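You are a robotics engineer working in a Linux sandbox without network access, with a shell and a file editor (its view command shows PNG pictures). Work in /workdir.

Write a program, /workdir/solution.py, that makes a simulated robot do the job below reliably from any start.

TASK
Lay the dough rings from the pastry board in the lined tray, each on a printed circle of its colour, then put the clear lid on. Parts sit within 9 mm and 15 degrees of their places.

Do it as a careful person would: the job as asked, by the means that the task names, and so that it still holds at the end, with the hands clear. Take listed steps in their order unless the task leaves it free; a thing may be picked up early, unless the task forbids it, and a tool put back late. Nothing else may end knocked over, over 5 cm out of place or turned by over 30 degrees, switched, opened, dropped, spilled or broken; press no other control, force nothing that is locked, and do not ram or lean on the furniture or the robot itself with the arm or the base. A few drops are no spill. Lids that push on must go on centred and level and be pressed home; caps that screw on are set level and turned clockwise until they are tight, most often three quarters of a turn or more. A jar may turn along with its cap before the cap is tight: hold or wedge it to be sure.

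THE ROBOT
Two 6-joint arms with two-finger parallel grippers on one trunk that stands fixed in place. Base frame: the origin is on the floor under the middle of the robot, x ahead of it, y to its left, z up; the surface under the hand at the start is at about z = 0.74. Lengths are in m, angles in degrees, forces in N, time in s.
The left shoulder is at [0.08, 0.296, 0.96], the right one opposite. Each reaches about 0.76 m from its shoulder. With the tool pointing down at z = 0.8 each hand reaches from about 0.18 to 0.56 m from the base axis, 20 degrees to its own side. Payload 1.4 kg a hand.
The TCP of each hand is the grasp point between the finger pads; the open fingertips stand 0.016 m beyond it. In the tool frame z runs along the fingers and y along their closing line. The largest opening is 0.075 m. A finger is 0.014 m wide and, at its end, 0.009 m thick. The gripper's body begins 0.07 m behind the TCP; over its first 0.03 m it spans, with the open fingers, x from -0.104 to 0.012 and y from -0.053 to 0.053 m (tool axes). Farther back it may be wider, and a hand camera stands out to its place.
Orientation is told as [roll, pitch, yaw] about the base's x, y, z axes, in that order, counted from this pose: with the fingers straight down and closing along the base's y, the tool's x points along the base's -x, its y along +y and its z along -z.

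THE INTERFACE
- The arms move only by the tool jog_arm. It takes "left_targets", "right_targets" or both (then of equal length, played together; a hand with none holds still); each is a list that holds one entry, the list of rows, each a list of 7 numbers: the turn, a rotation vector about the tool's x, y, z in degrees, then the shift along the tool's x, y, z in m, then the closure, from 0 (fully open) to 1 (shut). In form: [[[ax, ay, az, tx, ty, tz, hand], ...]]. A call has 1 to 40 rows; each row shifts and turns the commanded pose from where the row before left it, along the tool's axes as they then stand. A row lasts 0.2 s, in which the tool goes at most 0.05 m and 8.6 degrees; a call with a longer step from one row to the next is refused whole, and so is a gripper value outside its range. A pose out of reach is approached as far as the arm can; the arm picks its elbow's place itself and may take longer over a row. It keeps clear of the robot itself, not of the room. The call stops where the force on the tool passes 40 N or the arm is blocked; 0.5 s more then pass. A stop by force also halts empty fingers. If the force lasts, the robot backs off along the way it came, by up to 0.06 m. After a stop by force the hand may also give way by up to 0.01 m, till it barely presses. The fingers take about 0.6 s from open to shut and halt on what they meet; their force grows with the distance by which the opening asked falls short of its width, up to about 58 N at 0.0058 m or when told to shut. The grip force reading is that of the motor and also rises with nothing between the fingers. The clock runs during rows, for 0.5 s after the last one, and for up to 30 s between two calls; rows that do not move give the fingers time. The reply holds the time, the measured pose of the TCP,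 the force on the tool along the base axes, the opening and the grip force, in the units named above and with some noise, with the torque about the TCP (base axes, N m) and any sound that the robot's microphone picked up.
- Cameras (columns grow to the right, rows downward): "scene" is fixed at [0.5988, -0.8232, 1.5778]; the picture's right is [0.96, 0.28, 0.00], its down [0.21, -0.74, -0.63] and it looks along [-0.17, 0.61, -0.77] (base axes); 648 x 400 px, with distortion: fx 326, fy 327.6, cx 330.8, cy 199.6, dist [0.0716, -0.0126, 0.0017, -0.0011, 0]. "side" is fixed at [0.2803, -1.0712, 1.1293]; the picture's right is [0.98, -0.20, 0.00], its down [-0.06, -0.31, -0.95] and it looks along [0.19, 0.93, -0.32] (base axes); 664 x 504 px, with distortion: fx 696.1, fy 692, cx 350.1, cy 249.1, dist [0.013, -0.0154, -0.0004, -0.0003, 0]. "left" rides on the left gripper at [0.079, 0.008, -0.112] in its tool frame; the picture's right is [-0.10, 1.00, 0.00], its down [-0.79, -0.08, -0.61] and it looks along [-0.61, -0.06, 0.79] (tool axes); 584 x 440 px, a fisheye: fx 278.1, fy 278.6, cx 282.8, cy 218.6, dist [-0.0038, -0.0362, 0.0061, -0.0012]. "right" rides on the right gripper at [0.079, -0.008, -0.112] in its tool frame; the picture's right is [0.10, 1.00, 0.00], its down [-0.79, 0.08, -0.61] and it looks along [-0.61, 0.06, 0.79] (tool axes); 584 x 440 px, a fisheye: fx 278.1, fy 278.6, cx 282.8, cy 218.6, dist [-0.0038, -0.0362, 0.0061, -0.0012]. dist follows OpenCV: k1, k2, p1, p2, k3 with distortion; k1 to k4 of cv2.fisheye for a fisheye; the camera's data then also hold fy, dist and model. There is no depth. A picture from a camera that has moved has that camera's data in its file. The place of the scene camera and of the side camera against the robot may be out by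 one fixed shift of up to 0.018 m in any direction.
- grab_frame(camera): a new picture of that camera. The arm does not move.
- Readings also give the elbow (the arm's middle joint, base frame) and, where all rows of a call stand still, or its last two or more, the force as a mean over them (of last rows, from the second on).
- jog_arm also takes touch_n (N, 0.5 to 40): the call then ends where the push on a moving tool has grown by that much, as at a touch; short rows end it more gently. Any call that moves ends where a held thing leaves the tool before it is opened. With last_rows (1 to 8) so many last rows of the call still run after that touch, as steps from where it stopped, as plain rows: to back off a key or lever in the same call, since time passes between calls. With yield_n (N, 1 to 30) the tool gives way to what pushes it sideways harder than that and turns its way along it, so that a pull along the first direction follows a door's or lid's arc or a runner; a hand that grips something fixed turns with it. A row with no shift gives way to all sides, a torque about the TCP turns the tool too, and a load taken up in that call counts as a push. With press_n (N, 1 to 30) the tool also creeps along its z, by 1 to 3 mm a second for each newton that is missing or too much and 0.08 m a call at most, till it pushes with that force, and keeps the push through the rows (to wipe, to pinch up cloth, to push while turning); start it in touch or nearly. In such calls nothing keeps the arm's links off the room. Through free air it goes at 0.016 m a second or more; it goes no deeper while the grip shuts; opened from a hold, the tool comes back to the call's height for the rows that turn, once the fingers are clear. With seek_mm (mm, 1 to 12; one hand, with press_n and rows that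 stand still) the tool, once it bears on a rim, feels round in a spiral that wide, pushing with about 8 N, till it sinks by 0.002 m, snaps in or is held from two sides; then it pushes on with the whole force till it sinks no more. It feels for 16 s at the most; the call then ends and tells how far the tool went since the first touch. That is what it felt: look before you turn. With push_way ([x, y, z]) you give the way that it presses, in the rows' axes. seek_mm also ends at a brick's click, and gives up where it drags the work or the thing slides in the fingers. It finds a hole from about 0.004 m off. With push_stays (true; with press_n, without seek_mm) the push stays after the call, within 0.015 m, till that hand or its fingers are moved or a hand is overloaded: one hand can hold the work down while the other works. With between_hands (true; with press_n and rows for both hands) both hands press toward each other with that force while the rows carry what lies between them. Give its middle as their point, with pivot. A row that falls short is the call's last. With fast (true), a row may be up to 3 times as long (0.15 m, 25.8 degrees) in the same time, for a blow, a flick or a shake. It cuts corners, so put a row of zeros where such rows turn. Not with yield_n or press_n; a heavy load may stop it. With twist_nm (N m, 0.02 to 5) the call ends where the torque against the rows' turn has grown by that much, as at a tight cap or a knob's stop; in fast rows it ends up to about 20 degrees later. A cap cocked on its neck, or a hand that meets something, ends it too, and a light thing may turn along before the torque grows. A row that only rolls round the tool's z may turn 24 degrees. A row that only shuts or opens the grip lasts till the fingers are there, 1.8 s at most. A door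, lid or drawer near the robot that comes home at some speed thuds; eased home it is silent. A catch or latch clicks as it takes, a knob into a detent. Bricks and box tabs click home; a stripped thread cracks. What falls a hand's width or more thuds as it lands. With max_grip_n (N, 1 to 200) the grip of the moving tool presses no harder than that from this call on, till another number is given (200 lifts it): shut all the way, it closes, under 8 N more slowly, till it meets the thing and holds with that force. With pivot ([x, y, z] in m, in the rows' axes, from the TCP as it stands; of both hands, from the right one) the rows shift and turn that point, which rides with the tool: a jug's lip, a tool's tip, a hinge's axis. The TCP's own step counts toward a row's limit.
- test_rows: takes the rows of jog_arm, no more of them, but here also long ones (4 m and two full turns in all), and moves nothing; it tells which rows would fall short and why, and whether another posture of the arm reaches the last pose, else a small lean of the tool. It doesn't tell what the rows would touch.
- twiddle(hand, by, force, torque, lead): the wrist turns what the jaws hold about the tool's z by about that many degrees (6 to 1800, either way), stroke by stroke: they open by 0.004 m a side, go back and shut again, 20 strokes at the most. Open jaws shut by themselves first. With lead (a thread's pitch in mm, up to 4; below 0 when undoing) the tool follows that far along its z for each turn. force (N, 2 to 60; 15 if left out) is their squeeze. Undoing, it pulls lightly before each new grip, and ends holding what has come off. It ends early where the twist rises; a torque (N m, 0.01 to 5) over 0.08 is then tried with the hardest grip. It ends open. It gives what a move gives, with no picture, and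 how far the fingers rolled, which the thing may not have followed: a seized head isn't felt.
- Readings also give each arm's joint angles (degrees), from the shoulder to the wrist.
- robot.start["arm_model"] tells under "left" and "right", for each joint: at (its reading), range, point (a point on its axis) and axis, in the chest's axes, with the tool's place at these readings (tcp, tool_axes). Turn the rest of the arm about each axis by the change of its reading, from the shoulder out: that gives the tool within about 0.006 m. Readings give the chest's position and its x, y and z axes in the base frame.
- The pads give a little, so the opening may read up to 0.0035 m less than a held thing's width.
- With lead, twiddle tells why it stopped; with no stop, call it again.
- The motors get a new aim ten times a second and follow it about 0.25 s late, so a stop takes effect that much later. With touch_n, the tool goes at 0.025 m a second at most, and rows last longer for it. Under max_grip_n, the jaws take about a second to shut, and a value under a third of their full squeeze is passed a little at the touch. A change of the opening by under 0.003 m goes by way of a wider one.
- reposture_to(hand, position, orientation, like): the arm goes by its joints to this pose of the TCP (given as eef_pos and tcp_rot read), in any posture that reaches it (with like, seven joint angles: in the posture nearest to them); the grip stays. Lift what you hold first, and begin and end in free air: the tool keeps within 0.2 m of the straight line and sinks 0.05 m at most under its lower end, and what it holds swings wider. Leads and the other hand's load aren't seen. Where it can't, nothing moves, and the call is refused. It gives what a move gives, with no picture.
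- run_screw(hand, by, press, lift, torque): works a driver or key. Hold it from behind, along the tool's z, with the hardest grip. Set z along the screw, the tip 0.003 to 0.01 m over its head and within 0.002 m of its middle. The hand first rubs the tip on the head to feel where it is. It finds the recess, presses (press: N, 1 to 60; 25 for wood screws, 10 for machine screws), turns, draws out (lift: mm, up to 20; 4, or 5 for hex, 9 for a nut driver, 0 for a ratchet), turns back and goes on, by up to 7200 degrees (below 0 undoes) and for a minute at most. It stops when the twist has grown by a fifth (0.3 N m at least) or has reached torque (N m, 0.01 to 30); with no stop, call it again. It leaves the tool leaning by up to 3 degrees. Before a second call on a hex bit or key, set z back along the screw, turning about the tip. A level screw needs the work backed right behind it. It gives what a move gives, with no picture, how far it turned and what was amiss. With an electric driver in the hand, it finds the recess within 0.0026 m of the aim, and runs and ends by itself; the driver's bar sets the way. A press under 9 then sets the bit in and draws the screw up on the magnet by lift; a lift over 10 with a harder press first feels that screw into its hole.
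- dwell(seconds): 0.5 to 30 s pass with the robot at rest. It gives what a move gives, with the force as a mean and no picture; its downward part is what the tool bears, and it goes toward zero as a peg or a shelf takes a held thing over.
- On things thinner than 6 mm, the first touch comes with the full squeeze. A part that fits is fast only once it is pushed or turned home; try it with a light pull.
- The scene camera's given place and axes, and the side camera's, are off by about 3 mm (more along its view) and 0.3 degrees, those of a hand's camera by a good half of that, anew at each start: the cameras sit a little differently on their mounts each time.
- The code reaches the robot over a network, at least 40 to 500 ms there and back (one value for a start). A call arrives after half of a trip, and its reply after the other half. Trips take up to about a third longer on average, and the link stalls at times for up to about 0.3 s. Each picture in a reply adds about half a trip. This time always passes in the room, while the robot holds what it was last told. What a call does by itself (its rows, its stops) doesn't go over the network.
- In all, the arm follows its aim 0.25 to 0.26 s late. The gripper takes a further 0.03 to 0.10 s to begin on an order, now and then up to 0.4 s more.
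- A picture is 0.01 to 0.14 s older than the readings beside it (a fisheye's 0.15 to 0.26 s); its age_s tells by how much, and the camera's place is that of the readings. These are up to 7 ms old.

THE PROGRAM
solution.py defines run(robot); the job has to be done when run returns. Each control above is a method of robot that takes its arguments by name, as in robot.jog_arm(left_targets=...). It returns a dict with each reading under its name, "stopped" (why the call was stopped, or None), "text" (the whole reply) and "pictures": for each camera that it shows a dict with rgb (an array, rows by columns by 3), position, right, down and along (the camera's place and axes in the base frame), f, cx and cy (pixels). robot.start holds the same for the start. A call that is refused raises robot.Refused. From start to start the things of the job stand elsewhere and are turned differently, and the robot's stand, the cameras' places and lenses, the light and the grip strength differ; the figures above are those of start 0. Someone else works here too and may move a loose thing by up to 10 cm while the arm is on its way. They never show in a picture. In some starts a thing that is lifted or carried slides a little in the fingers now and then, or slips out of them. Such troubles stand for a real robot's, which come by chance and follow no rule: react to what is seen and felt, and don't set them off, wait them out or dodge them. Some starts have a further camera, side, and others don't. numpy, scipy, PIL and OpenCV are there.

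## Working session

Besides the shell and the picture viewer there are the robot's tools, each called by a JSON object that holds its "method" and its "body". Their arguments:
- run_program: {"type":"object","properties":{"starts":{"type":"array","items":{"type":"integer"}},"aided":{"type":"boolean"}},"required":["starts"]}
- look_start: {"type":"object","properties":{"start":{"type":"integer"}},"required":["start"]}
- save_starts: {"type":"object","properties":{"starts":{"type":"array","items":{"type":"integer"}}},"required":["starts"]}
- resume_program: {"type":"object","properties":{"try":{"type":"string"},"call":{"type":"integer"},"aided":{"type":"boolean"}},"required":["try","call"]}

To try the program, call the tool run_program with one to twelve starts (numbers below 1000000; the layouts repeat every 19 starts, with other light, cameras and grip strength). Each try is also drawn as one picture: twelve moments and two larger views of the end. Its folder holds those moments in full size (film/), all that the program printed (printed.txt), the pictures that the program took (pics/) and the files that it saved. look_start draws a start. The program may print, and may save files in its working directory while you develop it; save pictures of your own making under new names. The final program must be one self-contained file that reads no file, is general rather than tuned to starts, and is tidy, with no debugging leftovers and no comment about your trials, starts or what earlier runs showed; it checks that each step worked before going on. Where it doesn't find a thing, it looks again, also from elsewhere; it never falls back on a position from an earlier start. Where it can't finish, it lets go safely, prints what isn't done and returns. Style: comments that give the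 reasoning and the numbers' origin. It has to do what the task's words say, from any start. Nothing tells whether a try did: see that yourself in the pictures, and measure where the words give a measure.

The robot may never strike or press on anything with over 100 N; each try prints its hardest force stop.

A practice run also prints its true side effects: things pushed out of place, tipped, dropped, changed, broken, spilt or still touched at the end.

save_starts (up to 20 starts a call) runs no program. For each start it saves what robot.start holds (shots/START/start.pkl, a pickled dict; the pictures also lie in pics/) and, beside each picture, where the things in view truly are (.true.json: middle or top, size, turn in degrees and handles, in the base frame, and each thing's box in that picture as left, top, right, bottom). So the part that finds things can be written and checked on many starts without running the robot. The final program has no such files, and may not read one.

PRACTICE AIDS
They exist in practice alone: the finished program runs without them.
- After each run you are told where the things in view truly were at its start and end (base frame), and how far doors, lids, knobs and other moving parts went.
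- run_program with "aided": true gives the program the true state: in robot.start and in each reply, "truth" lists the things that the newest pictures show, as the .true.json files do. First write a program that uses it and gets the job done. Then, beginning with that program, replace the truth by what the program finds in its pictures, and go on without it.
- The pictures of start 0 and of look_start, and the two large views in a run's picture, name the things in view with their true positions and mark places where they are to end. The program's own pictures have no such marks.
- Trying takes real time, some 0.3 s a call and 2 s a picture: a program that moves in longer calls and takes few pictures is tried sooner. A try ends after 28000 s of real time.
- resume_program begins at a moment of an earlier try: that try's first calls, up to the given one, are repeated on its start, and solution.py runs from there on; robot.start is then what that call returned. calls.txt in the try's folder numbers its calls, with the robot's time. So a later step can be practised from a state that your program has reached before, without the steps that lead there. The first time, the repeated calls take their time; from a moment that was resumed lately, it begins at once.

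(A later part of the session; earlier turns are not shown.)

```bash
cd /workdir; cat src/c_belief.py
```

```text
# ---------------------------------------------------------------- what is known

# An arm's errors, six numbers each: joint offsets; sag per metre of the hand's lever; backlash;
# a wobble that changes as the joints move; the arm's seat and the camera's seat (shift, turn).
OFFSET, SAG, BACKLASH, WOBBLE, SEAT, MOUNT = (slice(6 * k, 6 * k + 6) for k in range(6))
WOBBLE_SIZE = np.array([0.06, 0.08, 0.08, 0.1, 0.1, 0.1]) * DEG
ERROR_MEAN = np.r_[np.zeros(6), np.array([0, 1.8, 0, 2, 2, 0]) * DEG,
                   np.array([-0.14, -0.06, -0.03, -0.06, -0.11, -0.1]) * DEG, np.zeros(18)]
ERROR_SIZE = np.r_[np.full(6, 2.5 * DEG), np.array([0, 1.5, 1.5, 3, 3, 0]) * DEG, np.full(6, 0.05 * DEG), WOBBLE_SIZE,
                   0.012, 0.012, 0.008, np.full(3, 0.8 * DEG), np.full(3, 0.001), np.full(3, 0.2 * DEG)]
TRAY = slice(72, 77)   # x, y, yaw and the circles' two pitches follow both arms' errors in the filter's state


class Ring:
    """A ring that has been seen; its place is kept by the Belief."""

    def __init__(self, colour):
        self.colour = colour
        self.failures = 0     # tries with it that went wrong
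        self.layings = 0      # times that it was set down on a circle
        self.tried = []       # the tool's axes in tries with it since the last that worked

    def grudge(self, rotations):
        """A cost for holding the hand within 30 degrees of a way that has just failed."""
        cosines = [((rotations[..., :3, :3] * way).sum((-2, -1)) - 1) / 2 for way in self.tried]
        return sum(3 * ramp(cosine, np.cos(30 * DEG), 1) for cosine in cosines)


class Belief:
    """An extended Kalman filter over the arms' errors, the tray's pose and the rings' places."""

    def __init__(self):
        self.state = np.r_[ERROR_MEAN, ERROR_MEAN, 0, 0, 0, CELL_PITCH]
        self.spread = np.diag(np.r_[ERROR_SIZE, ERROR_SIZE, 0, 0, 0, 0.0003, 0.0003] ** 2)
        self.rings = []
        self.cell_colours = None   # None while the tray's place is unknown
        self.row_orders = list(itertools.permutations(range(3)))   # the orders that the rows' colours may have
        self.sightings = []        # circles and rings seen while the tray is sought
        self.tray_hint = None      # where circles were last seen
        self.lost_at = None        # where a ring last went missing
        self.missing = {}          # by colour, the last ring to go missing; it keeps its record when it turns up
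        self.board = None
        self.outermost = COLUMN[1]   # how far to the left rings have lain
        x, y = np.meshgrid(np.arange(0.16, 0.9, 0.004), np.arange(-0.6, 0.7, 0.004))
        self.table_grid = np.stack([x, y, np.full_like(x, BOARD_Z)], -1)
        self.wood = np.zeros(x.shape)

    # -- arms

    @staticmethod
    def part(side):
        return slice(0, 36) if side > 0 else slice(36, 72)

    def joint_errors(self, side, q, last_way):
        """True less read joint angles, and the hand's lever about each joint."""
        errors = self.state[self.part(side)]
        tool, points, axes = forward(side, q)
        lever = -np.cross(axes, carry(tool, (-0.04, 0, -0.09)) - points)[:, 2]
        return errors[OFFSET] + errors[SAG] * lever + errors[BACKLASH] * last_way + errors[WOBBLE], lever

    def seat(self, side):
        column = pose(np.eye(3), column_of(side))
        return column @ small_pose(self.state[self.part(side)][SEAT]) @ np.linalg.inv(column)

    def tool(self, side, q, last_way):
        """Where the tool truly is at the readings q."""
        return self.seat(side) @ forward(side, q + self.joint_errors(side, q, last_way)[0])[0]

    def readings_for(self, side, tool):
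        """The joint readings, backlash aside, at which the tool is truly at this pose (or these like poses)."""
        true = inverse(side, np.linalg.inv(self.seat(side)) @ tool)
        q = np.median(true.reshape(-1, 6), 0) - self.state[self.part(side)][OFFSET]
        return true - self.joint_errors(side, q, 0)[0]

    def mount(self, arm):
        return arm.mount @ small_pose(self.state[self.part(arm.side)][MOUNT])

    def camera(self, arm):
        return self.tool(arm.side, arm.q, arm.last_way) @ self.mount(arm)

    def camera_motions(self, arm):
        """How the camera turns and shifts (about the base's origin) with each of the arm's errors."""
        errors, lever = self.joint_errors(arm.side, arm.q, arm.last_way)
        _, points, axes = forward(arm.side, arm.q + errors)
        seat, camera = self.seat(arm.side), self.camera(arm)
        axes = axes @ seat[:3, :3].T
        joints = np.c_[axes, np.cross(carry(seat, points), axes)]

        def free(own_axes, about):
            return np.r_[np.c_[np.zeros((3, 3)), own_axes], np.c_[own_axes, np.cross(about, own_axes)]]

        return np.r_[joints, joints * lever[:, None], joints * arm.last_way[:, None], joints,
                     free(np.eye(3), column_of(arm.side)), free(camera[:3, :3].T, camera[:3, 3])]

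    def arm_moved(self, side, travel):
        """The wobble forgets its value over some 8 degrees of a joint's travel."""
        index = np.arange(len(self.state))[self.part(side)][WOBBLE]
        keep = np.exp(-(travel + 0.1 * DEG) / (8 * DEG))
        self.state[index] *= keep
        self.spread[index] *= keep[:, None]
        self.spread[:, index] *= keep
        self.spread[index, index] += (1 - keep**2) * WOBBLE_SIZE**2

    # -- things

    def slot(self, ring):
        return TRAY.stop + 3 * self.rings.index(ring) + np.arange(3)

    def place(self, ring):
        return self.state[self.slot(ring)]

    def loosen(self, index, by):
        self.spread[index, index] += np.square(by)

    def add(self, ring, place, doubt):
        self.rings.append(ring)
        self.state = np.r_[self.state, place]
        self.spread = np.pad(self.spread, (0, 3))
        self.loosen(self.slot(ring), doubt)
        self.outermost = max(self.outermost, place[1])

    def forget(self, ring):
        keep = np.delete(np.arange(len(self.state)), self.slot(ring))
        self.state, self.spread = self.state[keep], self.spread[np.ix_(keep, keep)]
        self.rings.remove(ring)

    def tray_may_have_moved(self, by):
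        """The light tray slides when a finger meets its wall, and takes the rings in it along."""
        if self.cell_colours is None:
            return
        motions = np.zeros((len(self.state), 3))
        motions[TRAY][:3] = np.eye(3)
        for ring in self.rings:
            if box_distance(place := self.place(ring), self.tray_box()) < 0:
                motions[self.slot(ring)] = np.c_[np.eye(3)[:, :2], np.cross(UP, place - self.cells().mean(0))]
        motions *= by, by, by / 0.25
        self.spread = self.spread + motions @ motions.T

    def hand_was_at(self, point):
        """Fingers may have nudged what lies near them."""
        for ring in self.rings:
            if np.linalg.norm(self.place(ring) - point) < 0.095:
                self.loosen(self.slot(ring), (0.0015, 0.0015, 0.0002))
        if box_distance(point, self.tray_box()) < 0.04:
            self.tray_may_have_moved(0.001)

    def cells(self):
        x, y, yaw, *pitch = self.state[TRAY]
        return carry(pose(turn(2, yaw), (x, y, TRAY_FLOOR_Z)), np.c_[CELLS * pitch, np.zeros(len(CELLS))])

    def tray_box(self):
        return self.state[TRAY][:2], self.state[TRAY][2], TRAY_HALF

    def level_at(self, point):
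        """Height of what a ring at this place lies on, and whether it is well clear of any step."""
        if self.cell_colours is not None and (inside := -box_distance(point, self.tray_box())) > 0:
            return TRAY_FLOOR_Z, inside > TRAY_WALL + 0.02
        inside = -box_distance(point, self.board) if self.board else -1
        return (BOARD_Z if inside > 0 else TABLE_Z), not -0.03 < inside < 0.01

    def correct(self, rows, misses, noise):
        """The Kalman update for misses = rows @ (truth - state) + noise; gives the step and the new spread."""
        cross = self.spread @ rows.T
        gain = np.linalg.solve(rows @ cross + np.diag(noise**2), cross.T).T
        spread = self.spread - gain @ cross.T
        return gain @ misses, (spread + spread.T) / 2

    def rest_rings(self):
        """Rings on the table and on the board lie at known heights, which ties down the plane."""
        for ring in self.rings:
            place, z = self.place(ring), self.slot(ring)[2]
            level, flat = self.level_at(place)
            miss = level + TUBE_HEIGHT - place[2]
            if flat and level != TRAY_FLOOR_Z and abs(miss) < 0.002 + 2 * np.sqrt(self.spread[z, z]):
                step, self.spread = self.correct(np.eye(len(self.state))[[z]], np.array([miss]), np.array([0.0007]))
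                self.state += step

    # -- pictures

    def predict(self, arm, view, marks):
        """Pixels of the marks (rings, or numbers of cells), their slopes against the state, and their noise."""
        view.camera = self.camera(arm)
        cells, motions = self.cells(), self.camera_motions(arm)
        points = np.array([self.place(m) if isinstance(m, Ring) else cells[m] for m in marks])
        pixels = view.project(points)
        slopes = np.swapaxes(view.project(points[:, None] + 1e-6 * np.eye(3)) - pixels[:, None], 1, 2) / 1e-6
        rows = np.zeros((len(marks), 2, len(self.state)))
        plan = turn(2, self.state[TRAY][2])[:, :2]
        for row, mark, point, slope in zip(rows, marks, points, slopes):
            row[:, self.part(arm.side)] = -slope @ (np.cross(motions[:, :3], point) + motions[:, 3:]).T
            if isinstance(mark, Ring):
                row[:, self.slot(mark)] = slope
            else:
                row[:, TRAY] = slope @ np.c_[np.eye(3)[:, :2], np.cross(UP, point - cells.mean(0)), plan * CELLS[mark]]
        # A fit is good to a third of a pixel, plus a little for the shape: dough is less true than print.
        shape = np.array([0.0005 if isinstance(m, Ring) else 0.0002 for m in marks])
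        noise = np.hypot(0.35, shape * view.focal[0] / np.linalg.norm(points - view.eye, axis=1))
        return pixels, rows.reshape(2 * len(marks), -1), np.repeat(noise, 2)

    def match(self, arm, view, marks, allowed, pixels):
        """Pair marks with found pixels.  The errors of one picture go together, so each likely first pair
        is tried, and the others are added one by one given those before.  Gives {mark's index: pixel's index}."""
        if not allowed.any():
            return {}
        expected, rows, noise = self.predict(arm, view, marks)
        count = np.arange(len(marks))

        def odds(mean, spread, open_pairs):
            blocks = spread.reshape(len(marks), 2, len(marks), 2)[count, :, count] + 1e-9 * np.eye(2)
            miss = pixels - mean.reshape(-1, 1, 2)
            far = np.einsum("mpi,mij,mpj->mp", miss, np.linalg.inv(blocks), miss)
            # Against a stray find, of which there is about one in a picture of 10^5 px.
            log_odds = np.log(1e5 / (2 * np.pi)) - 0.5 * (far + np.log(np.abs(np.linalg.det(blocks)))[:, None])
            return np.where(open_pairs & (far < 20), log_odds, -np.inf)

        start = expected.ravel(), rows @ self.spread @ rows.T + np.diag(noise**2), allowed
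        first = odds(*start)
        best, tried = (0, {}), set()
        for pair in zip(*np.unravel_index(np.argsort(-first, axis=None)[:60], first.shape)):
            if pair in tried:
                continue
            (mean, spread, open_pairs), table, total, pairs = start, first, 0, {}
            while table[pair] > 0:
                total, pairs[pair[0]] = total + table[pair], pair[1]
                own = slice(2 * pair[0], 2 * pair[0] + 2)
                gain = spread[:, own] @ np.linalg.inv(spread[own, own])
                mean, spread = mean + gain @ (pixels[pair[1]] - mean[own]), spread - gain @ spread[own]
                open_pairs = open_pairs.copy()
                open_pairs[pair[0]] = open_pairs[:, pair[1]] = False
                table = odds(mean, spread, open_pairs)
                pair = np.unravel_index(table.argmax(), table.shape)
            tried.update(pairs.items())
            best = max(best, (total, pairs), key=lambda entry: entry[0])
        return best[1]

    def surprise(self, arm, view, marks, pixels):
        """The squared Mahalanobis distance of the found pixels from the expected ones."""
        if not marks:
            return 0
        expected, rows, noise = self.predict(arm, view, marks)
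        miss = (pixels - expected).ravel()
        return miss @ np.linalg.solve(rows @ self.spread @ rows.T + np.diag(noise**2), miss)

    def absorb(self, arm, view, marks, pixels):
        """An iterated update, since the first errors of some degrees are too large for one linear step."""
        if not marks:
            return
        before = self.state.copy()
        for _ in range(3):
            expected, rows, noise = self.predict(arm, view, marks)
            step, spread = self.correct(rows, (np.array(pixels) - expected).ravel() + rows @ (self.state - before), noise)
            self.state = before + step
        self.spread = spread
        view.camera = self.camera(arm)

    def find_tray(self, view, circles, rings):
        """Lay the grid of 5 by 3 cells over the circles (and the rings on them) seen in the last four pictures.
        It counts only if no grid fits nearly as well that is off by a cell or has other colours in its rows."""
        rings = [f for f in rings if not self.board or box_distance(view.on_level(f[1], BOARD_Z), self.board) > 0]
        # Each as (place in plan, colour, weight, age); a ring weighs little, as it may lie off its circle.
        new = [(view.on_level(f[1], TRAY_FLOOR_Z + lift)[:2] @ (1, 1j), f[0], weight, 0)
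               for finds, lift, weight in ((circles, 0, 1), (rings, TUBE_HEIGHT, 0.2)) for f in finds]
        self.sightings = new + [(*old[:3], old[3] + 1) for old in self.sightings
                                if old[3] < 3 and all(abs(old[0] - sighting[0]) > 0.035 for sighting in new)]
        if len(new) < 5:
            return False
        points, colours, weights, _ = map(np.array, zip(*self.sightings))
        grid = (CELLS * CELL_PITCH) @ (1, 1j)
        turned = np.exp(1j * (self.state[TRAY][2] + np.arange(-90, 90, 2) * DEG))[:, None, None] * (grid - grid[:, None])
        guesses = (points[:len(new), None, None, None] + turned).reshape(-1, 3, 5)
        in_row = np.array([ramp(np.abs(guesses - point).min(2), 0.026, 0.004) for point in points])
        scores = np.array([in_row[np.arange(len(points)), :, np.argsort(order)[colours]].sum(0) for order in self.row_orders])
        order, best = np.unravel_index(scores.argmax(), scores.shape)
        score = scores[order, best]
        scores[order, np.abs(guesses - guesses[best]).max((1, 2)) < 0.04] = 0
        if score < max(6, scores.max() + 1.2):
            return False
        self.row_orders, self.sightings = [self.row_orders[order]], []
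        self.cell_colours = np.repeat(self.row_orders[0], 5)
        cell, find = np.nonzero(np.abs(guesses[best].reshape(-1, 1) - points) < 0.015)
        rows = np.c_[np.ones(len(cell)), grid[cell]] * weights[find, None]
        (middle, way), *_ = np.linalg.lstsq(rows, (points * weights)[find], rcond=None)
        self.state[TRAY][:3] = middle.real, middle.imag, np.angle(way)
        self.loosen(TRAY.start + np.arange(3), (0.01, 0.01, 0.05))
        return True

    def expect_worse(self, arm):
        """Now and then a joint gives more than the model says, or the tray has had a push."""
        self.loosen(np.arange(len(self.state))[self.part(arm.side)][WOBBLE], 3 * WOBBLE_SIZE)
        self.tray_may_have_moved(0.003)

    def see(self, arm, view):
        """Take in one picture: the arm's errors, the tray, rings that are new, moved or gone, and the board."""
        rings = view.rings([(ring.colour, self.place(ring)) for ring in self.rings])
        circles = view.circles(rings)
        finds, seen_from = rings + circles, view.camera
        pixels = view.project(np.reshape([f[1] for f in finds], (-1, 3)))
        fresh = self.cell_colours is None and self.find_tray(view, circles, rings)
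        marks = list(self.rings) + ([] if self.cell_colours is None else list(range(len(CELLS))))
        kinds = [m.colour if isinstance(m, Ring) else 3 + self.cell_colours[m] for m in marks]
        allowed = np.equal.outer(kinds, [f[0] + 3 * (k >= len(rings)) for k, f in enumerate(finds)])
        usual = self.spread.copy()
        self.expect_worse(arm)
        pairs = self.match(arm, view, marks, allowed, pixels)
        paired, paired_pixels = [marks[m] for m in pairs], pixels[list(pairs.values())]
        self.spread = usual
        if self.surprise(arm, view, paired, paired_pixels) > 20 + 3 * len(pairs):
            self.expect_worse(arm)
        if fresh:   # its place came from this very picture, so it says nothing about the arm
            self.loosen(TRAY.start + np.arange(3), (0.1, 0.1, 0.3))
        self.absorb(arm, view, paired, paired_pixels)

        shift = view.camera @ np.linalg.inv(seen_from)
        strays = [(k, f[0], carry(shift, f[1]), f[2]) for k, f in enumerate(finds) if k not in pairs.values()]
        stray_circles = [view.on_level(point, TRAY_FLOOR_Z) for k, _, point, _ in strays if k >= len(rings)]
        unseen = {ring: self.place(ring) for k, ring in enumerate(self.rings) if k not in pairs}
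        self.sort_out_rings(arm, view, list(unseen), [(*s[1:], pixels[s[0]]) for s in strays if s[0] < len(rings)])
        if self.cell_colours is not None:
            # Circles where there should be none, or several laid rings gone at once: the tray has been moved.
            stray_circles = [c for c in stray_circles if np.linalg.norm(self.cells() - c, axis=1).min() > 0.007]
            gone = [p for ring, p in unseen.items() if box_distance(p, self.tray_box()) < 0
                    and (ring not in self.rings or np.linalg.norm(self.place(ring) - p) > 0.007)]
            if len(stray_circles) >= 2 or len(gone) >= 3:
                self.cell_colours, self.tray_hint = None, self.cells().mean(0)
        if len(stray_circles) >= 5:
            self.tray_hint = np.median(stray_circles, 0)
        self.map_board(view)

    def in_tray_wall(self, view, place):
        """Whether the line of sight to a place ends on the tray's wall, whose steel mirrors the rings."""
        if self.cell_colours is None:
            return False
        at_ring, at_rim = (box_distance(point, self.tray_box()) for point in (place, view.on_level(place, TRAY_TOP_Z)))
        return at_ring > -TRAY_WALL and min(at_ring, at_rim) < 0.003

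    def sort_out_rings(self, arm, view, unseen, strays):
        """Enter rings that were found where none was expected, and drop those that are plainly gone."""
        new, pixels = [], []
        for colour, point, share, pixel in strays:
            place = view.on_level(point, BOARD_Z + 0.004)
            place = view.on_level(point, self.level_at(place)[0] + TUBE_HEIGHT)
            if share < 0.55 or view.slant(place) > 62 * DEG or self.in_tray_wall(view, place):
                continue
            near = [ring for ring in self.rings if ring.colour == colour and np.linalg.norm(self.place(ring) - place) < 0.03]
            if any(ring not in unseen for ring in near):
                continue
            ring = near[0] if near else self.missing.pop(colour, Ring(colour))
            if near:
                self.forget(ring)
                unseen.remove(ring)
            # Two rings can't overlap on one level, so one that does lies on top of the other.
            on_top = any(np.linalg.norm(self.place(other) - place) < 2 * RING_RADIUS - 0.012
                         for other in self.rings if other not in unseen)
            if on_top:
                place = view.on_level(point, place[2] + 1.5 * TUBE_HEIGHT)
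            self.add(ring, place, (0.1, 0.1, 0.003 if self.level_at(place)[1] and self.board and not on_top else 0.007))
            new.append(ring)
            pixels.append(pixel)
        self.absorb(arm, view, new, pixels)
        for ring in unseen:
            crowded = any(np.linalg.norm(self.place(ring) - self.place(other)) < 0.03 and other.colour == ring.colour
                          for other in self.rings if other is not ring and other not in unseen)
            if crowded or view.lacks_ring(ring.colour, self.place(ring)) and view.slant(self.place(ring)) < 55 * DEG:
                self.lost_at, self.missing[ring.colour] = self.place(ring), ring
                self.forget(ring)

    def map_board(self, view):
        """Keep a plan of where wood shows, newer pictures counting more, and box its largest patch."""
        bare = view.clear * (cv2.dilate(np.max(view.dough, 0), np.ones((5, 5))) < 0.5)
        weight = 0.5 * view.sample(bare, self.table_grid) * (view.slant(self.table_grid) < 55 * DEG)
        self.wood += weight * (view.sample(view.wood, self.table_grid) - self.wood)
        patch = cv2.morphologyEx((self.wood > 0.45).astype(np.uint8), cv2.MORPH_OPEN, np.ones((3, 3)))
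        _, labels, stats, _ = cv2.connectedComponentsWithStats(patch)
        areas = stats[1:, cv2.CC_STAT_AREA]
        if len(areas) and areas.max() > 1000:   # 13 cm square, in cells of 4 mm
            middle, sides, angle = cv2.minAreaRect(self.table_grid[labels == areas.argmax() + 1][:, :2].astype(np.float32))
            self.board = np.array(middle), angle * DEG, np.array(sides) / 2
```

```bash
cd /workdir; cat src/d_arm.py src/e_planner.py
```

```text
# ---------------------------------------------------------------- arms

# By how much the command must lead each joint, in degrees: a constant, a part by the way it turns (its
# friction), and both again per metre of the hand's lever beyond the usual.  These are starting values.
LEAD = np.array([[0, -0.1, -0.1, 0.05, 0, 0], [0.3, 1.3, 0.85, 0.6, 0.55, 0.57], [0] * 6, [0, 2, 0, 3, 0, 0]]).T * DEG
LEAD_DOUBT = np.array([0.15, 0.12, 1.0, 1.0]) * DEG
USUAL_LEVER = np.array([0, 0.35, 0.25, 0.05, 0, 0])
STICKING = np.array([0.1, 0.18, 0.2, 0.18, 0.14, 0.14]) * DEG   # scatter of where a joint comes to rest
GIVE = np.array([0, 1.0, 1.0, 6.5, 6.5, 0]) * DEG   # how far a joint yields to a load's N m
LID_WEIGHT = 3.3  # N, by the force reading
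GENTLE_GRIP = 8   # N: a ring weighs about 0.2 N, and dough is soft
LID_GRIP = 40     # N: enough to keep the wide lid from swinging about the jaws
# The outline of the deck's top, with 4 mm to spare for the error of the camera's place.
DECK_TOP = rounded_rectangle(np.array([0.15, 0.45]), 0.001, 150)[0] + (DECK_X - 0.15 + 0.004, 0, DECK_Z)


class Setback(Exception):
    """A step did not work out; the job goes on from a new look."""


def camera_pose(picture):
    axes = np.stack([picture["right"], picture["down"], picture["along"]], 1)
    return pose(Rotation.from_matrix(axes).as_matrix(), picture["position"])


class Arm:
    """Moves one arm to true poses, and looks through its camera."""

    def __init__(self, robot, hand, belief):
        self.robot, self.hand, self.belief = robot, hand, belief
        self.side = 1 if hand == "right" else -1
        self.command = self.read_pose(robot.start)   # rows are steps from the commanded pose, so it is tracked
        self.command_known = False
        self.q, self.last_way = inverse(self.side, self.command), np.zeros(6)
        self.opening, self.closure, self.load = robot.start[hand + "_opening"], 0.0, 0.0
        picture = robot.start["pictures"].get(hand) or self.picture()
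        self.mount = np.linalg.inv(self.command) @ camera_pose(picture)
        self.greys = [grey_of(picture["rgb"])]
        self.lead, self.lead_spread = LEAD.copy(), np.tile(np.diag(LEAD_DOUBT**2), (6, 1, 1))

    @property
    def tool(self):
        return self.belief.tool(self.side, self.q, self.last_way)

    def read_pose(self, reply):
        turned = Rotation.from_euler("xyz", reply[self.hand + "_tcp_rot"], degrees=True).as_matrix()
        return pose(turned @ heading(0, 0), reply[self.hand + "_eef_pos"])

    def note(self, q):
        """Take new joint readings; a joint that moved has its backlash on the side of its command."""
        travel = np.abs(q - self.q)
        pull = np.clip((inverse(self.side, self.command) + self.droop(q) - q) / (0.1 * DEG), -1, 1)
        self.last_way = np.where(travel > 0.15 * DEG, pull, self.last_way)
        self.belief.arm_moved(self.side, travel)
        self.q = q

    def read(self, reply):
        self.opening = reply[self.hand + "_opening"]
        joints = np.delete(reply[self.hand + "_joint angles"], 2) * DEG
        self.note(joints_near(self.side, self.read_pose(reply), joints))

    def fix_command(self):
        """After a stop the command is only roughly known; a move by the joints to that pose makes it exact."""
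        if self.command_known:
            return
        angles = Rotation.from_matrix(self.command[:3, :3] @ heading(0, 0)).as_euler("xyz", degrees=True)
        try:
            self.read(self.robot.reposture_to(hand=self.hand, position=self.command[:3, 3].tolist(), orientation=angles.tolist()))
            self.command_known = True
        except self.robot.Refused:
            pass   # too near something; it is tried again before the next journey

    def picture(self):
        return self.robot.grab_frame(camera=self.hand)["pictures"][self.hand]

    def view(self):
        """A new picture, without the parts that the gripper or the robot's deck covers."""
        for tries_left in (3, 2, 1, 0):   # a picture is older than its pose, so the arm has to be at rest
            picture = self.picture()
            rotation, shift = difference(forward(self.side, self.q)[0] @ self.mount, camera_pose(picture))
            if not tries_left or np.linalg.norm(shift) < 0.0035 and np.linalg.norm(rotation) < 0.4 * DEG:
                break
            self.read(self.robot.dwell(seconds=0.5))
        camera = self.belief.camera(self)
        if camera[2, 3] > TABLE_Z + 0.25:   # from lower down, board or paper would fill the view
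            self.greys.append(grey_of(picture["rgb"]))
        view = View(picture, np.median(self.greys, 0), camera)
        for part in (*finger_points(self.opening), BODY_POINTS):
            view.hide(carry(self.tool, part))
        if view.eye[0] < DECK_X + 0.005:
            view.clear[view.area(DECK_TOP)] = 0
        return view

    def send(self, rows, **options):
        try:
            reply = self.robot.jog_arm(**{self.hand + "_targets": [rows]}, **options)
            short = [key for key in reply if "out of reach" in key and np.array(rows)[:, :6].any()]
            trouble = reply["stopped"] or "".join(short)
        except self.robot.Refused as refusal:
            reply, trouble = self.robot.dwell(seconds=0.5), refusal
        self.read(reply)
        if trouble:
            self.command, self.command_known = self.read_pose(reply), False
            raise Setback(f"the {self.hand} arm stopped: {trouble}")

    def set_opening(self, opening):
        self.closure = float(np.clip(1 - opening / FULL_OPENING, 0, 1))

    def grip(self, opening, force=GENTLE_GRIP):
        self.set_opening(opening)
        self.send([[0.0] * 6 + [self.closure]] * 2, max_grip_n=force)

    def lead_terms(self, q, way):
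        lever = self.belief.joint_errors(self.side, q, 0)[1] - USUAL_LEVER
        return np.stack([np.ones(6), way, lever, way * lever], 1)

    def droop(self, q):
        """How far the load pulls each joint from its command."""
        tool, points, axes = forward(self.side, q)
        return -self.load * GIVE * np.cross(axes, tool[:3, 3] - points)[:, 2]

    def learn_lead(self, way, moved):
        """Refine each moved joint's lead from where it came to rest (recursive least squares)."""
        lag, terms = inverse(self.side, self.command) + self.droop(self.q) - self.q, self.lead_terms(self.q, way)
        if self.q[2] < STRAIGHT_ELBOW + 25 * DEG:   # there the command's share of each joint is uncertain
            moved = moved & (1, 0, 0, 0, 1, 1)
        for j in np.flatnonzero(moved):
            self.lead_spread[j] += np.diag((0.1 * LEAD_DOUBT) ** 2)
            cross = self.lead_spread[j] @ terms[j]
            gain = cross / (terms[j] @ cross + STICKING[j] ** 2)
            self.lead[j] += gain * np.clip(lag[j] - self.lead[j] @ terms[j], -3 * STICKING[j], 3 * STICKING[j])
            self.lead_spread[j] -= np.outer(gain, cross)

    def follow(self, path, free=True):
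        """Lead the joints along a path of readings (backlash aside).

        Friction holds a joint until its command is up to 1.5 degrees ahead, a centimetre or two at the
        hand.  So each command leads by that much, changing sides a row before its joint turns back;
        the command of a joint that is to stay sits in the middle, where it can't creep.
        """
        backlash = self.belief.state[self.belief.part(self.side)][BACKLASH]
        stations, ways, way = [self.q + backlash * self.last_way], [], np.zeros(6)
        for q in path:
            step = q - stations[-1]
            moving = (step * way > 0) | (np.abs(step) > 0.08 * DEG)
            way = np.where(moving, np.sign(step), way)
            stations.append(np.where(moving, q, stations[-1]))
            ways.append(way)
        rows, commands, last = [], [self.command], inverse(self.side, self.command)
        for q, ahead in zip(stations, ways + [way]):
            lead = (self.lead * self.lead_terms(q, ahead)).sum(1) - backlash * np.where(ahead, ahead, self.last_way)
            q = np.clip(q + lead - self.droop(q), JOINT_LOW, JOINT_HIGH)
            rotation, shift = difference(commands[-1], forward(self.side, q)[0])
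            # A row may go 0.05 m and 8.6 degrees.
            count = 1 + int(max(np.linalg.norm(shift) / 0.044, np.linalg.norm(rotation) / (7.5 * DEG)))
            for k in range(1, count + 1):
                commands.append(forward(self.side, last + (q - last) * k / count)[0])
                rotation, shift = difference(*commands[-2:])
                rows.append([*map(float, rotation / DEG), *map(float, shift), self.closure])
            last = q
        rows.append([0.0] * 6 + [self.closure])   # lets the arm come to rest before it is read
        for first in range(0, len(rows), 40):
            self.command = commands[min(first + 40, len(commands) - 1)]
            self.send(rows[first:first + 40])
        if free and self.command_known:
            self.learn_lead(way, (stations[-1] - stations[max(len(stations) - 5, 0)]) * way > 0.3 * DEG)

    def go(self, *goals, stride=0.028, free=True):
        """Go through true tool poses, easing in and out of each; stride is the mean length of a row."""
        path, here = [], self.tool
        for goal in goals:
            rotation, shift = difference(here, goal)
            count = 2 + int(max(np.linalg.norm(shift) / stride, np.linalg.norm(rotation) / (4.5 * DEG)))
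            for share in (1 - np.cos(np.linspace(0, np.pi, count + 1)[1:])) / 2:
                path.append(self.belief.readings_for(self.side, between(self.side, here, goal, share)))
            here = goal
        self.follow(path, free)

    def trim(self, goal, points=(GRASP,), across=0.0015, height=0.003):
        """Bring points of the tool to where `goal` has them.  Every joint that moves stops a little off,
        so only those are moved that gain more than they risk: mostly the wrist's."""
        points, weights = np.array(points), np.array([1, 1, across / height])
        for tries_made in range(4):
            at = carry(self.tool, points)
            miss = (carry(goal, points) - at) * weights
            worst = max(np.linalg.norm(miss[:, :2], axis=1).max(), np.abs(miss[:, 2]).max())
            if not across < worst < 0.015:   # friction leaves no such miss: something is in the way
                return
            _, pivots, axes = forward(self.side, self.q)
            slopes = (np.cross(axes[:, None], at - pivots[:, None]) * weights).reshape(6, -1).T
            choices = []
            for used in itertools.product((0, 1), repeat=6):
                part = slopes * used
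                stay = len(points) * (0.0004 / DEG) ** 2   # a degree of turning counts like 0.4 mm of miss
                step = np.linalg.solve(part.T @ part + stay * np.eye(6), part.T @ miss.ravel())
                left = np.square(miss.ravel() - part @ step).sum() + stay * step @ step + np.square(part * STICKING).sum()
                choices.append((left, used, step))
            _, used, step = min(choices, key=lambda choice: choice[0])
            if not any(used):
                return
            start = self.q + self.belief.state[self.belief.part(self.side)][BACKLASH] * self.last_way
            # A joint that needs a third try is more likely held by something than by its friction.
            self.follow([start + 0.7 * step, start + step], free=tries_made < 2)


# ---------------------------------------------------------------- choosing grasps

# Beyond 46 degrees of tilt the camera would meet the table; yaws count from the arm's own direction.
TILTS = np.r_[-30:31:6, 34:47:3] * DEG
YAWS = np.arange(-72, 73, 6) * DEG
CARRY_Z = TRAY_TOP_Z + 0.04   # a carried ring clears the tray's rim by 3 cm
# With the elbow straighter than this, its friction (some 2 N m) reads as a force near the 40 N stop.
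LEAST_ELBOW = STRAIGHT_ELBOW + 19 * DEG
NO_WAY = 1e3


class Grasps:
    """Every tilt and yaw with which one arm could hold a ring at one place, and what speaks against each."""

    def __init__(self, belief, arm, point, but=None):
        reach = point - column_of(arm.side)
        yaws = np.arctan2(reach[1], reach[0]) + YAWS
        self.rotations = heading(yaws, TILTS[:, None])
        tools = aim(point, self.rotations)
        self.cost = reach_cost(belief, arm, tools)
        self.cost += ((TILTS[:, None] - 12 * DEG) / (25 * DEG)) ** 2 + (YAWS / (60 * DEG)) ** 2
        self.cost += but.grudge(self.rotations) if but else 0
        self.room = np.zeros(self.cost.shape)
        if (able := self.cost < NO_WAY).any():
            self.room[able], crowding = room_for_hand(belief, arm, tools[able], 2 * RING_RADIUS + 0.008, point[2], but)
            self.cost[able] += crowding
        self.by_tilt = self.cost.min(1)

    def best(self, tilt_costs):
        """The best grasp given a further cost for each tilt: its cost, tool axes and opening."""
        cost = self.cost + tilt_costs[:, None]
        index = np.unravel_index(cost.argmin(), cost.shape)
        # The room beside each finger is shared between its inner and its outer face.
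        gap = np.clip((self.room[index] + 0.004) / 2, 0.003, 0.011)
        return cost[index], self.rotations[index], 2 * (RING_RADIUS + gap)


def tilt_change_cost(tilts, held_at):
    """A ring set down at another tilt than it was taken with lands on its edge; a few degrees do no harm."""
    change = np.abs(tilts - held_at)
    return np.where(change < 10 * DEG, (change / (4 * DEG)) ** 2, NO_WAY)


def reach_cost(belief, arm, tools):
    """The joints need room for the command's lead, down there and above, and the elbow has to stay bent."""
    low, high = (belief.readings_for(arm.side, raised(tools, by)) for by in (-0.003, 0.06))
    margin = np.minimum(np.minimum(low, high) - JOINT_LOW, JOINT_HIGH - np.maximum(low, high)).min(-1)
    elbow = np.minimum(low, high)[..., 2]
    cost = 2 * ramp(margin, 8 * DEG, 0) ** 2 + 5 * ramp(elbow, LEAST_ELBOW + 16 * DEG, LEAST_ELBOW) ** 2
    cost += 3 * ramp(low[..., 0], 50 * DEG, 65 * DEG) ** 2   # across the trunk
    return np.where((margin > 1.5 * DEG) & (elbow > LEAST_ELBOW) & (low[..., 0] < 65 * DEG), cost, NO_WAY)


def way_to_draw(belief, arm, ring):
    """How an arm can draw a ring nearer that lies too far out for a grasp.
    Gives (cost, first pose, last pose, opening, the point of the tool that draws) or None.

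    Rolled to one side, the camera is no longer under the hand, so the hand can lie flatter and reaches
    7 cm farther.  The lower fingertip rests in the ring's hole, 10 mm over its middle, and the hand
    straightens up as it comes in.  Wider jaws lift the gripper's body, over the tray's rim if need be.
    """
    place, column = belief.place(ring), column_of(arm.side)
    tilts, yaws = np.arange(40, 75, 2) * DEG, np.arange(-35, 36, 5)[:, None] * DEG

    def cost_of(tools, opening):
        cost = reach_cost(belief, arm, tools) + ring.grudge(tools)
        if (able := cost < NO_WAY).any():
            cost[able] += room_for_hand(belief, arm, tools[able], opening, place[2], ring)[1]
        return cost + ramp(tools[..., 2, 2], -0.6, -0.3) ** 2   # the flatter the finger, the less it hooks

    def hand_at(point, roll, opening):
        tip = FINGERTIP - (0, np.sign(roll) * opening / 2, 0)
        tools = aim(point + 0.01 * UP, heading(np.arctan2(*(point - column)[1::-1]) + yaws, tilts, roll), tip)
        costs = cost_of(tools, opening) + (yaws / (30 * DEG)) ** 2
        return costs.min(), tools.reshape(-1, 4, 4)[costs.argmin()], roll, opening, tip

    starts = [hand_at(place, roll * DEG, opening) for roll in (-90, -55, 55, 90) for opening in (0.02, 0.05)]
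    starts, ways = sorted((start for start in starts if start[0] < NO_WAY), key=lambda start: start[0])[:2], []
    for angle, length in itertools.product(np.arange(-75, 76, 15) * DEG, (0.03, 0.05, 0.07, 0.1, 0.13, 0.17)) if starts else []:
        inward = turn(2, angle) @ unit((column - place) * (1, 1, 0))
        end = place + length * inward
        if room_at(belief, np.linspace(place, end, 8)[2:] - 0.004 * UP, place[2], ring).min() < RING_RADIUS + 0.006:
            continue
        # A stroke that leaves it still too far out counts by how far, as another can follow.
        after = min(Grasps(belief, arm, end, ring).cost.min(), 12 + 100 * max(np.linalg.norm((end - column)[:2]) - 0.64, 0))
        for _, first, roll, opening, tip in starts:
            last = hand_at(end + 0.008 * inward, roll, opening)[1]   # the ring trails by its hole's radius
            along = np.array([between(arm.side, first, last, share) for share in np.linspace(0, 1, 5)])
            ways.append((cost_of(along, opening).max() + after + 15 * length + 3 * angle**2, first, last, opening, tip))
    return min((way for way in ways if way[0] < NO_WAY), key=lambda way: way[0], default=None)


def room_at(belief, points, waist, but=None):
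    """About how far each point is from the things that stand higher than a ring lying with its middle at `waist`."""
    z, room = points[..., 2], np.full(points.shape[:-1], 0.05)
    middle = points.reshape(-1, 3).mean(0)
    for ring in belief.rings:
        place = belief.place(ring)
        if ring is not but and place[2] > waist - 0.013 and np.linalg.norm(place - middle) < 0.25:
            beside = np.linalg.norm(points[..., :2] - place[:2], axis=-1) - RING_RADIUS
            room = np.minimum(room, np.maximum(beside, z - place[2] - TUBE_HEIGHT))
    if belief.board and waist < BOARD_Z + 0.002:
        room = np.minimum(room, np.maximum(box_distance(points, belief.board), z - BOARD_Z))
    if belief.cell_colours is not None:
        outside = box_distance(points, belief.tray_box())
        off_slope = 0.5 * (z - TRAY_FLOOR_Z) - 0.87 * (outside + TRAY_WALL)   # its walls rise at 60 degrees
        room = np.minimum(room, np.max([outside, z - TRAY_TOP_Z, off_slope], 0))
    return room


def room_from_robot(points):
    """How far the nearest of each set of points is from the robot's own deck and the arms' columns."""
    beyond = np.stack([points[..., 0] - DECK_X, points[..., 2] - DECK_Z], -1)
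    deck = np.linalg.norm(np.maximum(beyond, 0), axis=-1) + np.minimum(beyond.max(-1), 0)
    return np.minimum(deck, np.linalg.norm(np.abs(points[..., :2]) - COLUMN[:2], axis=-1) - COLUMN_RADIUS).min(-1)


def room_for_hand(belief, arm, tools, opening, waist, but=None):
    """The fingers' room at each tool pose, and a cost for all parts of the hand that come near something."""
    parts = finger_points(opening).reshape(-1, 3), np.r_[BODY_POINTS, arm.mount[:3, 3] + CAMERA_CUBE]
    fingers, bulk = (carry(tools, part) for part in parts)
    finger_room = room_at(belief, fingers, waist, but).min(-1)
    bulk_room = np.minimum(room_at(belief, bulk, waist, but), bulk[..., 2] - waist + TUBE_HEIGHT).min(-1)
    hand = np.concatenate([fingers, bulk], -2)
    own_room = room_from_robot(hand)
    # The robot keeps clear of itself by its readings, which can be 2 cm from the truth, so both need room.
    as_read = forward(arm.side, belief.readings_for(arm.side, tools))[0]
    read_room = room_from_robot(carry(as_read, np.concatenate(parts)))
    # A wall may stand a hand's width beyond the outermost ring; the cameras can't tell how near.
    wall_room = belief.outermost + 0.08 - hand[..., 1].max(-1)
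    cost = sum((np.maximum(wanted - room, 0) / scale) ** 2 for room, wanted, scale in (
        (finger_room, 0.008, 0.0035), (bulk_room, 0.018, 0.006), (own_room, 0.022, 0.008), (read_room, 0.022, 0.008),
        (wall_room, 0.02, 0.01)))
    return finger_room, np.where((bulk_room > 0.001) & (own_room > 0.002) & (read_room > -0.015), cost, NO_WAY)
```

```bash
cd /workdir; sed -n 1,290p src/f_job.py
```

```text
# ---------------------------------------------------------------- the job

# Survey stations as (azimuth toward the robot's middle, radius, hand's yaw from radial, tilt), in degrees
# and m.  The yaws differ so that the wrist's errors show.  The left hand keeps inside its own shoulder.
SURVEY = {"right": [(25, 0.27, -10, -5), (5, 0.36, 15, 3), (15, 0.46, -25, 12), (45, 0.44, -15, 12), (55, 0.36, 15, 0)],
          "left": [(45, 0.38, 10, 3), (50, 0.27, -10, -6), (10, 0.24, 25, -8), (8, 0.36, 30, 3), (10, 0.5, 15, 18),
                   (28, 0.52, -15, 20)]}
SURVEY_Z = 0.93
FALLS = 0.003, 0.006, 0.009, 0.012   # heights from which a ring may be let go
RELAY_COST = 4   # what setting a ring down and taking it anew counts, beside the costs of the grasps
MOST_STEPS = 100  # about four times what the job takes when all goes well
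MOST_SETBACKS = 8  # in a row


class HeldRing:
    """The ring in a hand: its middle and axis in tool axes, and the tilt at which it lies level."""
    WIDTH = 0.04, 0.056

    def __init__(self, arm, ring, place):
        self.arm, self.ring = arm, ring
        self.middle = carry(np.linalg.inv(arm.tool), place) * (1, 0, 1)   # the jaws centre it
        self.axis = arm.tool[2, :3].copy()
        self.tilt = np.arctan2(-self.axis[0], -self.axis[2])

    def find_in(self, view):
        """Find it in the hand anew, as it may have slid, and leave it out of the picture."""
        tool = self.arm.tool
        axis, expected = tool[:3, :3] @ self.axis, carry(tool, self.middle)
        clear, view.clear = view.clear, np.ones_like(view.clear)
        seeds = [expected + tool[:3, :3] @ step for step in ((0, 0, 0), (0, 0, 0.006), (0.006, 0, 0), (-0.006, 0, 0))]
        fits = [fit for seed in seeds if (fit := view.fit_ring(self.ring.colour, seed, axis)) and fit[1] > 0.45]
        view.clear = clear
        if fits:
            # The picture gives a line of sight; the ring is put on it where a slide, mostly downward, explains it best.
            sight = unit(max(fits, key=lambda fit: fit[1])[0] - view.eye)
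            slide = np.diag([1, 1, 2]) ** 2
            weighed = np.linalg.solve(slide, sight)
            seen = view.eye + sight * (weighed @ (expected - view.eye)) / (weighed @ sight)
            self.middle = carry(np.linalg.inv(tool), seen)
        view.hide(view.ring_outline(carry(tool, self.middle), axis)[0])


class HeldLid:
    """The lid in a hand, with its pose in tool axes."""
    WIDTH = 0.013, 0.026

    def __init__(self, arm, lid):
        self.arm, self.in_hand = arm, np.linalg.inv(arm.tool) @ lid

    @property
    def middle(self):
        return self.in_hand[:3, 3]

    def tool_for(self, lid):
        return lid @ np.linalg.inv(self.in_hand)

    def find_in(self, view):
        """Find it in the hand anew: it may slide, or swing about the line along which the jaws close."""
        expected = self.arm.tool @ self.in_hand
        for step in ((0, 0, 0, 0, 0, 0), (0, 0, 0, 0, 0.12, 0), (0, 0, 0, 0, -0.12, 0), (0, 0, -0.008, 0, 0, 0)):
            seen, _ = view.fit_lid(expected @ small_pose(np.array(step)), (0.005, 0.002, 0.003, 0.03, 0.08, 0.04))
            if seen is not None:
                self.in_hand = np.linalg.inv(self.arm.tool) @ seen
                break
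        view.see_through(self.arm.tool @ self.in_hand)


class Job:
    def __init__(self, robot):
        self.belief = Belief()
        self.arms = [Arm(robot, hand, self.belief) for hand in ("right", "left")]
        self.active = None     # the arm that is out over the table
        self.held = None
        self.surveys = 0
        self.inspected = False   # whether the tray has been looked over since a ring was last moved
        self.lid_at = None       # where the lid was last let go
        self.lid_tries = 0
        self.lid_is_on = False

    # -- getting about

    def station(self, arm, azimuth, radius, yaw, tilt, z=SURVEY_Z):
        azimuth, yaw = arm.side * azimuth * DEG, arm.side * yaw * DEG
        while True:   # drawn in until the elbow is well bent
            position = column_of(arm.side) * (1, 1, 0) + radius * turn(2, azimuth)[:, 0] + z * UP
            tool, radius = pose(heading(azimuth + yaw, tilt * DEG), position), radius - 0.01
            if inverse(arm.side, tool)[2] > STRAIGHT_ELBOW + 28 * DEG:
                return tool

    def rise(self, arm):
        """The poses that lift a hand straight up to carrying height, if it is lower."""
        short = CARRY_Z - carry(arm.tool, GRASP)[2] + arm.opening / 2 * abs(arm.tool[2, 1])   # rolled, one finger hangs lower
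        return [raised(arm.tool, short)] if short > 0.012 else []

    def park(self, arm):
        """High and close to its own column, where the other arm can pass."""
        arm.go(*self.rise(arm), self.station(arm, -30 if arm.side > 0 else 0, 0.27, 0, 25, 1.13), stride=0.035)

    def travel(self, arm, goal):
        """Go to a pose over the things; the other arm first gets out of the way."""
        if self.active is not arm:
            self.park(next(other for other in self.arms if other is not arm))
            self.active = arm
        if not arm.command_known:
            arm.go(*self.rise(arm))
            arm.fix_command()
        arm.go(*self.rise(arm), goal)

    def load_is_gone(self):
        return self.held and not self.held.WIDTH[0] < self.held.arm.opening < self.held.WIDTH[1]

    def check_grip(self):
        if self.load_is_gone():
            raise Setback("the load has slipped out of the fingers")

    def look(self, arm):
        self.check_grip()
        view = arm.view()
        if self.held:
            self.held.find_in(view)
        self.belief.see(arm, view)
        return view

    def over(self, point, swing=0):
        """An arm (the nearer, or the one that is busy) and a pose from which it sees a point from above."""
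        arm = self.held.arm if self.held else min(self.arms, key=lambda a: np.linalg.norm(point - column_of(a.side)))
        reach = point - column_of(arm.side)
        azimuth = np.clip(arm.side * np.arctan2(reach[1], reach[0]) / DEG + swing, 0 if arm.side < 0 else -40, 60)
        radius = np.clip(np.hypot(*reach[:2]) - 0.04, 0.24, 0.54)
        if isinstance(self.held, HeldLid):   # the lid stays as it hangs, and its own half length from the trunk
            position = column_of(arm.side) + np.clip(radius, 0.38, 0.47) * turn(2, arm.side * azimuth * DEG)[:, 0]
            return arm, pose(arm.tool[:3, :3], (*position[:2], SURVEY_Z))
        return arm, self.station(arm, azimuth, radius, -swing, np.interp(radius, (0.24, 0.4, 0.54), (-8, 2, 20)))

    def look_at(self, point, swing=0):
        arm, station = self.over(point, swing)
        self.travel(arm, station)
        self.look(arm)

    def survey(self):
        """Look over the whole table; later rounds stand a little differently."""
        shift, self.surveys = self.surveys % 3, self.surveys + 1
        for arm in self.arms:
            for azimuth, radius, yaw, tilt in SURVEY[arm.hand]:
                self.travel(arm, self.station(arm, azimuth + 4 * shift, radius, yaw * (1 - shift), tilt + 2 * shift))
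                self.look(arm)
        self.belief.rest_rings()

    def find_tray(self):
        belief = self.belief
        for swing, ahead in ((0, 0), (-10, 0.06), (10, -0.06), (0, 0.12), (-20, 0)):
            if belief.cell_colours is None and belief.tray_hint is not None:
                self.look_at(belief.tray_hint + (ahead, 0, 0), swing)
        if belief.cell_colours is None and not self.held:
            self.survey()
        if belief.cell_colours is None:
            raise Setback("the tray was not found")

    # -- one ring

    def close_in(self, arm, ring, planned, heights):
        """Come down over a ring in steps, looking before each.  `planned` is the tool's pose at the ring's
        place as it is known now; gives that pose at the place where the ring was last seen."""
        belief = self.belief
        place = belief.place(ring)
        ring.tried.append(planned[:3, :3])
        self.travel(arm, raised(planned, max(CARRY_Z - place[2], 0.04)))
        for height in heights:
            view = self.look(arm)
            # From low down something else may hide it, so after two such tries the belief is trusted.
            if (ring not in belief.rings or np.linalg.norm(belief.place(ring) - place) > 0.01
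                    or ring.failures < 2 and view.lacks_ring(ring.colour, belief.place(ring))):
                belief.lost_at = place
                raise Setback("a ring is not where it was")
            goal = pose(planned[:3, :3], planned[:3, 3] + belief.place(ring) - place)
            arm.go(raised(goal, height), stride=0.012)
        return goal

    def pick(self, arm, ring, tilt_costs):
        belief = self.belief
        _, rotation, opening = Grasps(belief, arm, belief.place(ring), ring).best(tilt_costs)
        arm.set_opening(opening)
        goal = self.close_in(arm, ring, aim(belief.place(ring), rotation), (0.025, 0.004))
        arm.trim(raised(goal, 0.003), across=0.002)
        arm.go(raised(arm.tool, goal[2, 3] - arm.tool[2, 3] - 0.001), free=False)
        place = belief.place(ring)
        belief.hand_was_at(place)
        # With the pads above the ring's top or beside its middle, the jaws would only flick it away.
        if np.linalg.norm(carry(arm.tool, GRASP) - place) > 0.012:
            belief.lost_at = place
            raise Setback("the fingers don't get down beside a ring")
        arm.grip(0)
        if not HeldRing.WIDTH[0] < (width := arm.opening) < HeldRing.WIDTH[1]:
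            belief.lost_at = place
            arm.grip(opening)
            raise Setback(f"the jaws closed to {width:.3f} m, not on a ring")
        belief.forget(ring)
        ring.tried.clear()
        self.held = HeldRing(arm, ring, place)

    def lay(self, target):
        """Set the held ring down at target(), which follows the belief as the pictures refine it."""
        held, arm, belief = self.held, self.held.arm, self.belief
        planned = target()
        # The tray's walls slope, so beside them the fingers have more room if they let go a little higher.
        tilt_costs = tilt_change_cost(TILTS, held.tilt)
        ways = [(*Grasps(belief, arm, planned + fall * UP, held.ring).best(tilt_costs), fall) for fall in FALLS]
        _, rotation, opening, fall = min(ways, key=lambda way: way[0] + ((way[3] - FALLS[0]) / 0.004) ** 2)
        held.ring.tried.append(rotation)
        self.travel(arm, raised(aim(planned, rotation, held.middle), CARRY_Z - planned[2]))
        for height in (0.025, fall + 0.001):
            self.look(arm)
            if belief.cell_colours is None or np.linalg.norm(target() - planned) > 0.015 or not self.free_for_ring(target()):
                raise Setback("the place for a ring has moved or is taken")
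            goal = aim(target(), rotation, held.middle)
            arm.go(raised(goal, height), stride=0.012)
        arm.trim(raised(goal, fall), [held.middle])
        self.check_grip()
        place = carry(arm.tool, held.middle) * (1, 1, 0) + planned[2] * UP
        arm.grip(opening)
        self.held = None
        held.ring.tried.clear()
        belief.hand_was_at(place)
        belief.add(held.ring, place, (0.003, 0.003, 0.0015))
        arm.go(*self.rise(arm), stride=0.015)
        self.look(arm)

    def carry_ring(self, arm, ring, tilt_costs, cell, place):
        """To a cell's circle, or else to a resting place."""
        if not self.held:
            self.pick(arm, ring, tilt_costs)
        self.lay(lambda: place if cell is None else self.spot_on(cell))
        ring.layings += cell is not None

    def draw_nearer(self, arm, ring, first, last, opening, tip):
        belief = self.belief
        arm.set_opening(opening)
        goal = self.close_in(arm, ring, first, (0.03, 0.01))
        arm.trim(raised(goal, 0.01), [tip], across=0.003, height=0.006)
        # The outstretched arm gives about a centimetre for a newton, so aiming this low presses lightly.
        arm.go(raised(goal, -0.016), stride=0.01, free=False)
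        start = belief.place(ring)
        if carry(arm.tool, tip)[2] > start[2] + TUBE_HEIGHT + 0.012:
            raise Setback("the fingers don't get down to a far ring")
        arm.go(raised(last, -0.016), stride=0.008, free=False)
        # It may have been left behind anywhere on the way.
        stroke = (carry(last, tip) - start) * (1, 1, 0)
        belief.forget(ring)
        belief.add(ring, start + stroke, np.abs(stroke) / 3 + (0.008, 0.008, 0.001))
        for twist in np.array([30, -30, 30, 0]) * DEG * -np.sign(last[2, 1]):
            arm.go(*self.rise(arm), stride=0.015)
            view = self.look(arm)
            if not twist or view.on_ring(view.dough[ring.colour], carry(arm.tool, tip) - TUBE_HEIGHT * UP) < 0.55:
                break
            # It is wedged on the fingertip and has come up with it; twisted against the table, it comes off.
            twisted = aim(carry(last, tip), last[:3, :3] @ turn(2, twist), tip)
            arm.go(raised(last, -0.005), raised(twisted, -0.005), stride=0.012, free=False)
            last = twisted
        if ring in belief.rings and np.linalg.norm(belief.place(ring) - start) < 0.008:
            raise Setback("a far ring did not come along")
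        ring.tried.clear()

    # -- the lid

    def find_lid(self):
        """The lid's pose; it is sought where it last was, then all round."""
        right, left = self.arms
        stations = [self.over(self.lid_at, swing) for swing in (0, -15, 15)] if self.lid_at is not None else []
        stations += [(right, self.station(right, *s)) for s in ((-20, 0.3, 10, 0), (-30, 0.42, 20, 8), (0, 0.36, 0, 3),
                                                                (-45, 0.3, 25, 0), (35, 0.4, -15, 5))]
        for arm, station in stations + [(left, self.station(left, 20, 0.36, 0, 3))]:
            self.travel(arm, station)
            view = arm.view()
            if (lid := view.find_lid()) is not None:
                return self.look_through(arm, view, lid)
        raise Setback("the lid was not found")

    def look_through(self, arm, view, lid):
        """Take in a picture that shows the lid; the lid's pose follows any correction of the camera's."""
        from_camera = np.linalg.inv(view.camera) @ lid
        view.see_through(lid)
        self.belief.see(arm, view)
        return view.camera @ from_camera

    def lid_seat(self, lid):
        """Where the lid belongs, turned whichever way round is nearer to how it lies."""
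        middle, yaw, _ = self.belief.tray_box()
        seat = pose(turn(2, yaw), (*middle, TRAY_TOP_Z + 0.0015))
        return seat if seat[:3, 0] @ lid[:3, 0] > 0 else seat @ pose(turn(2, np.pi), 0)
```

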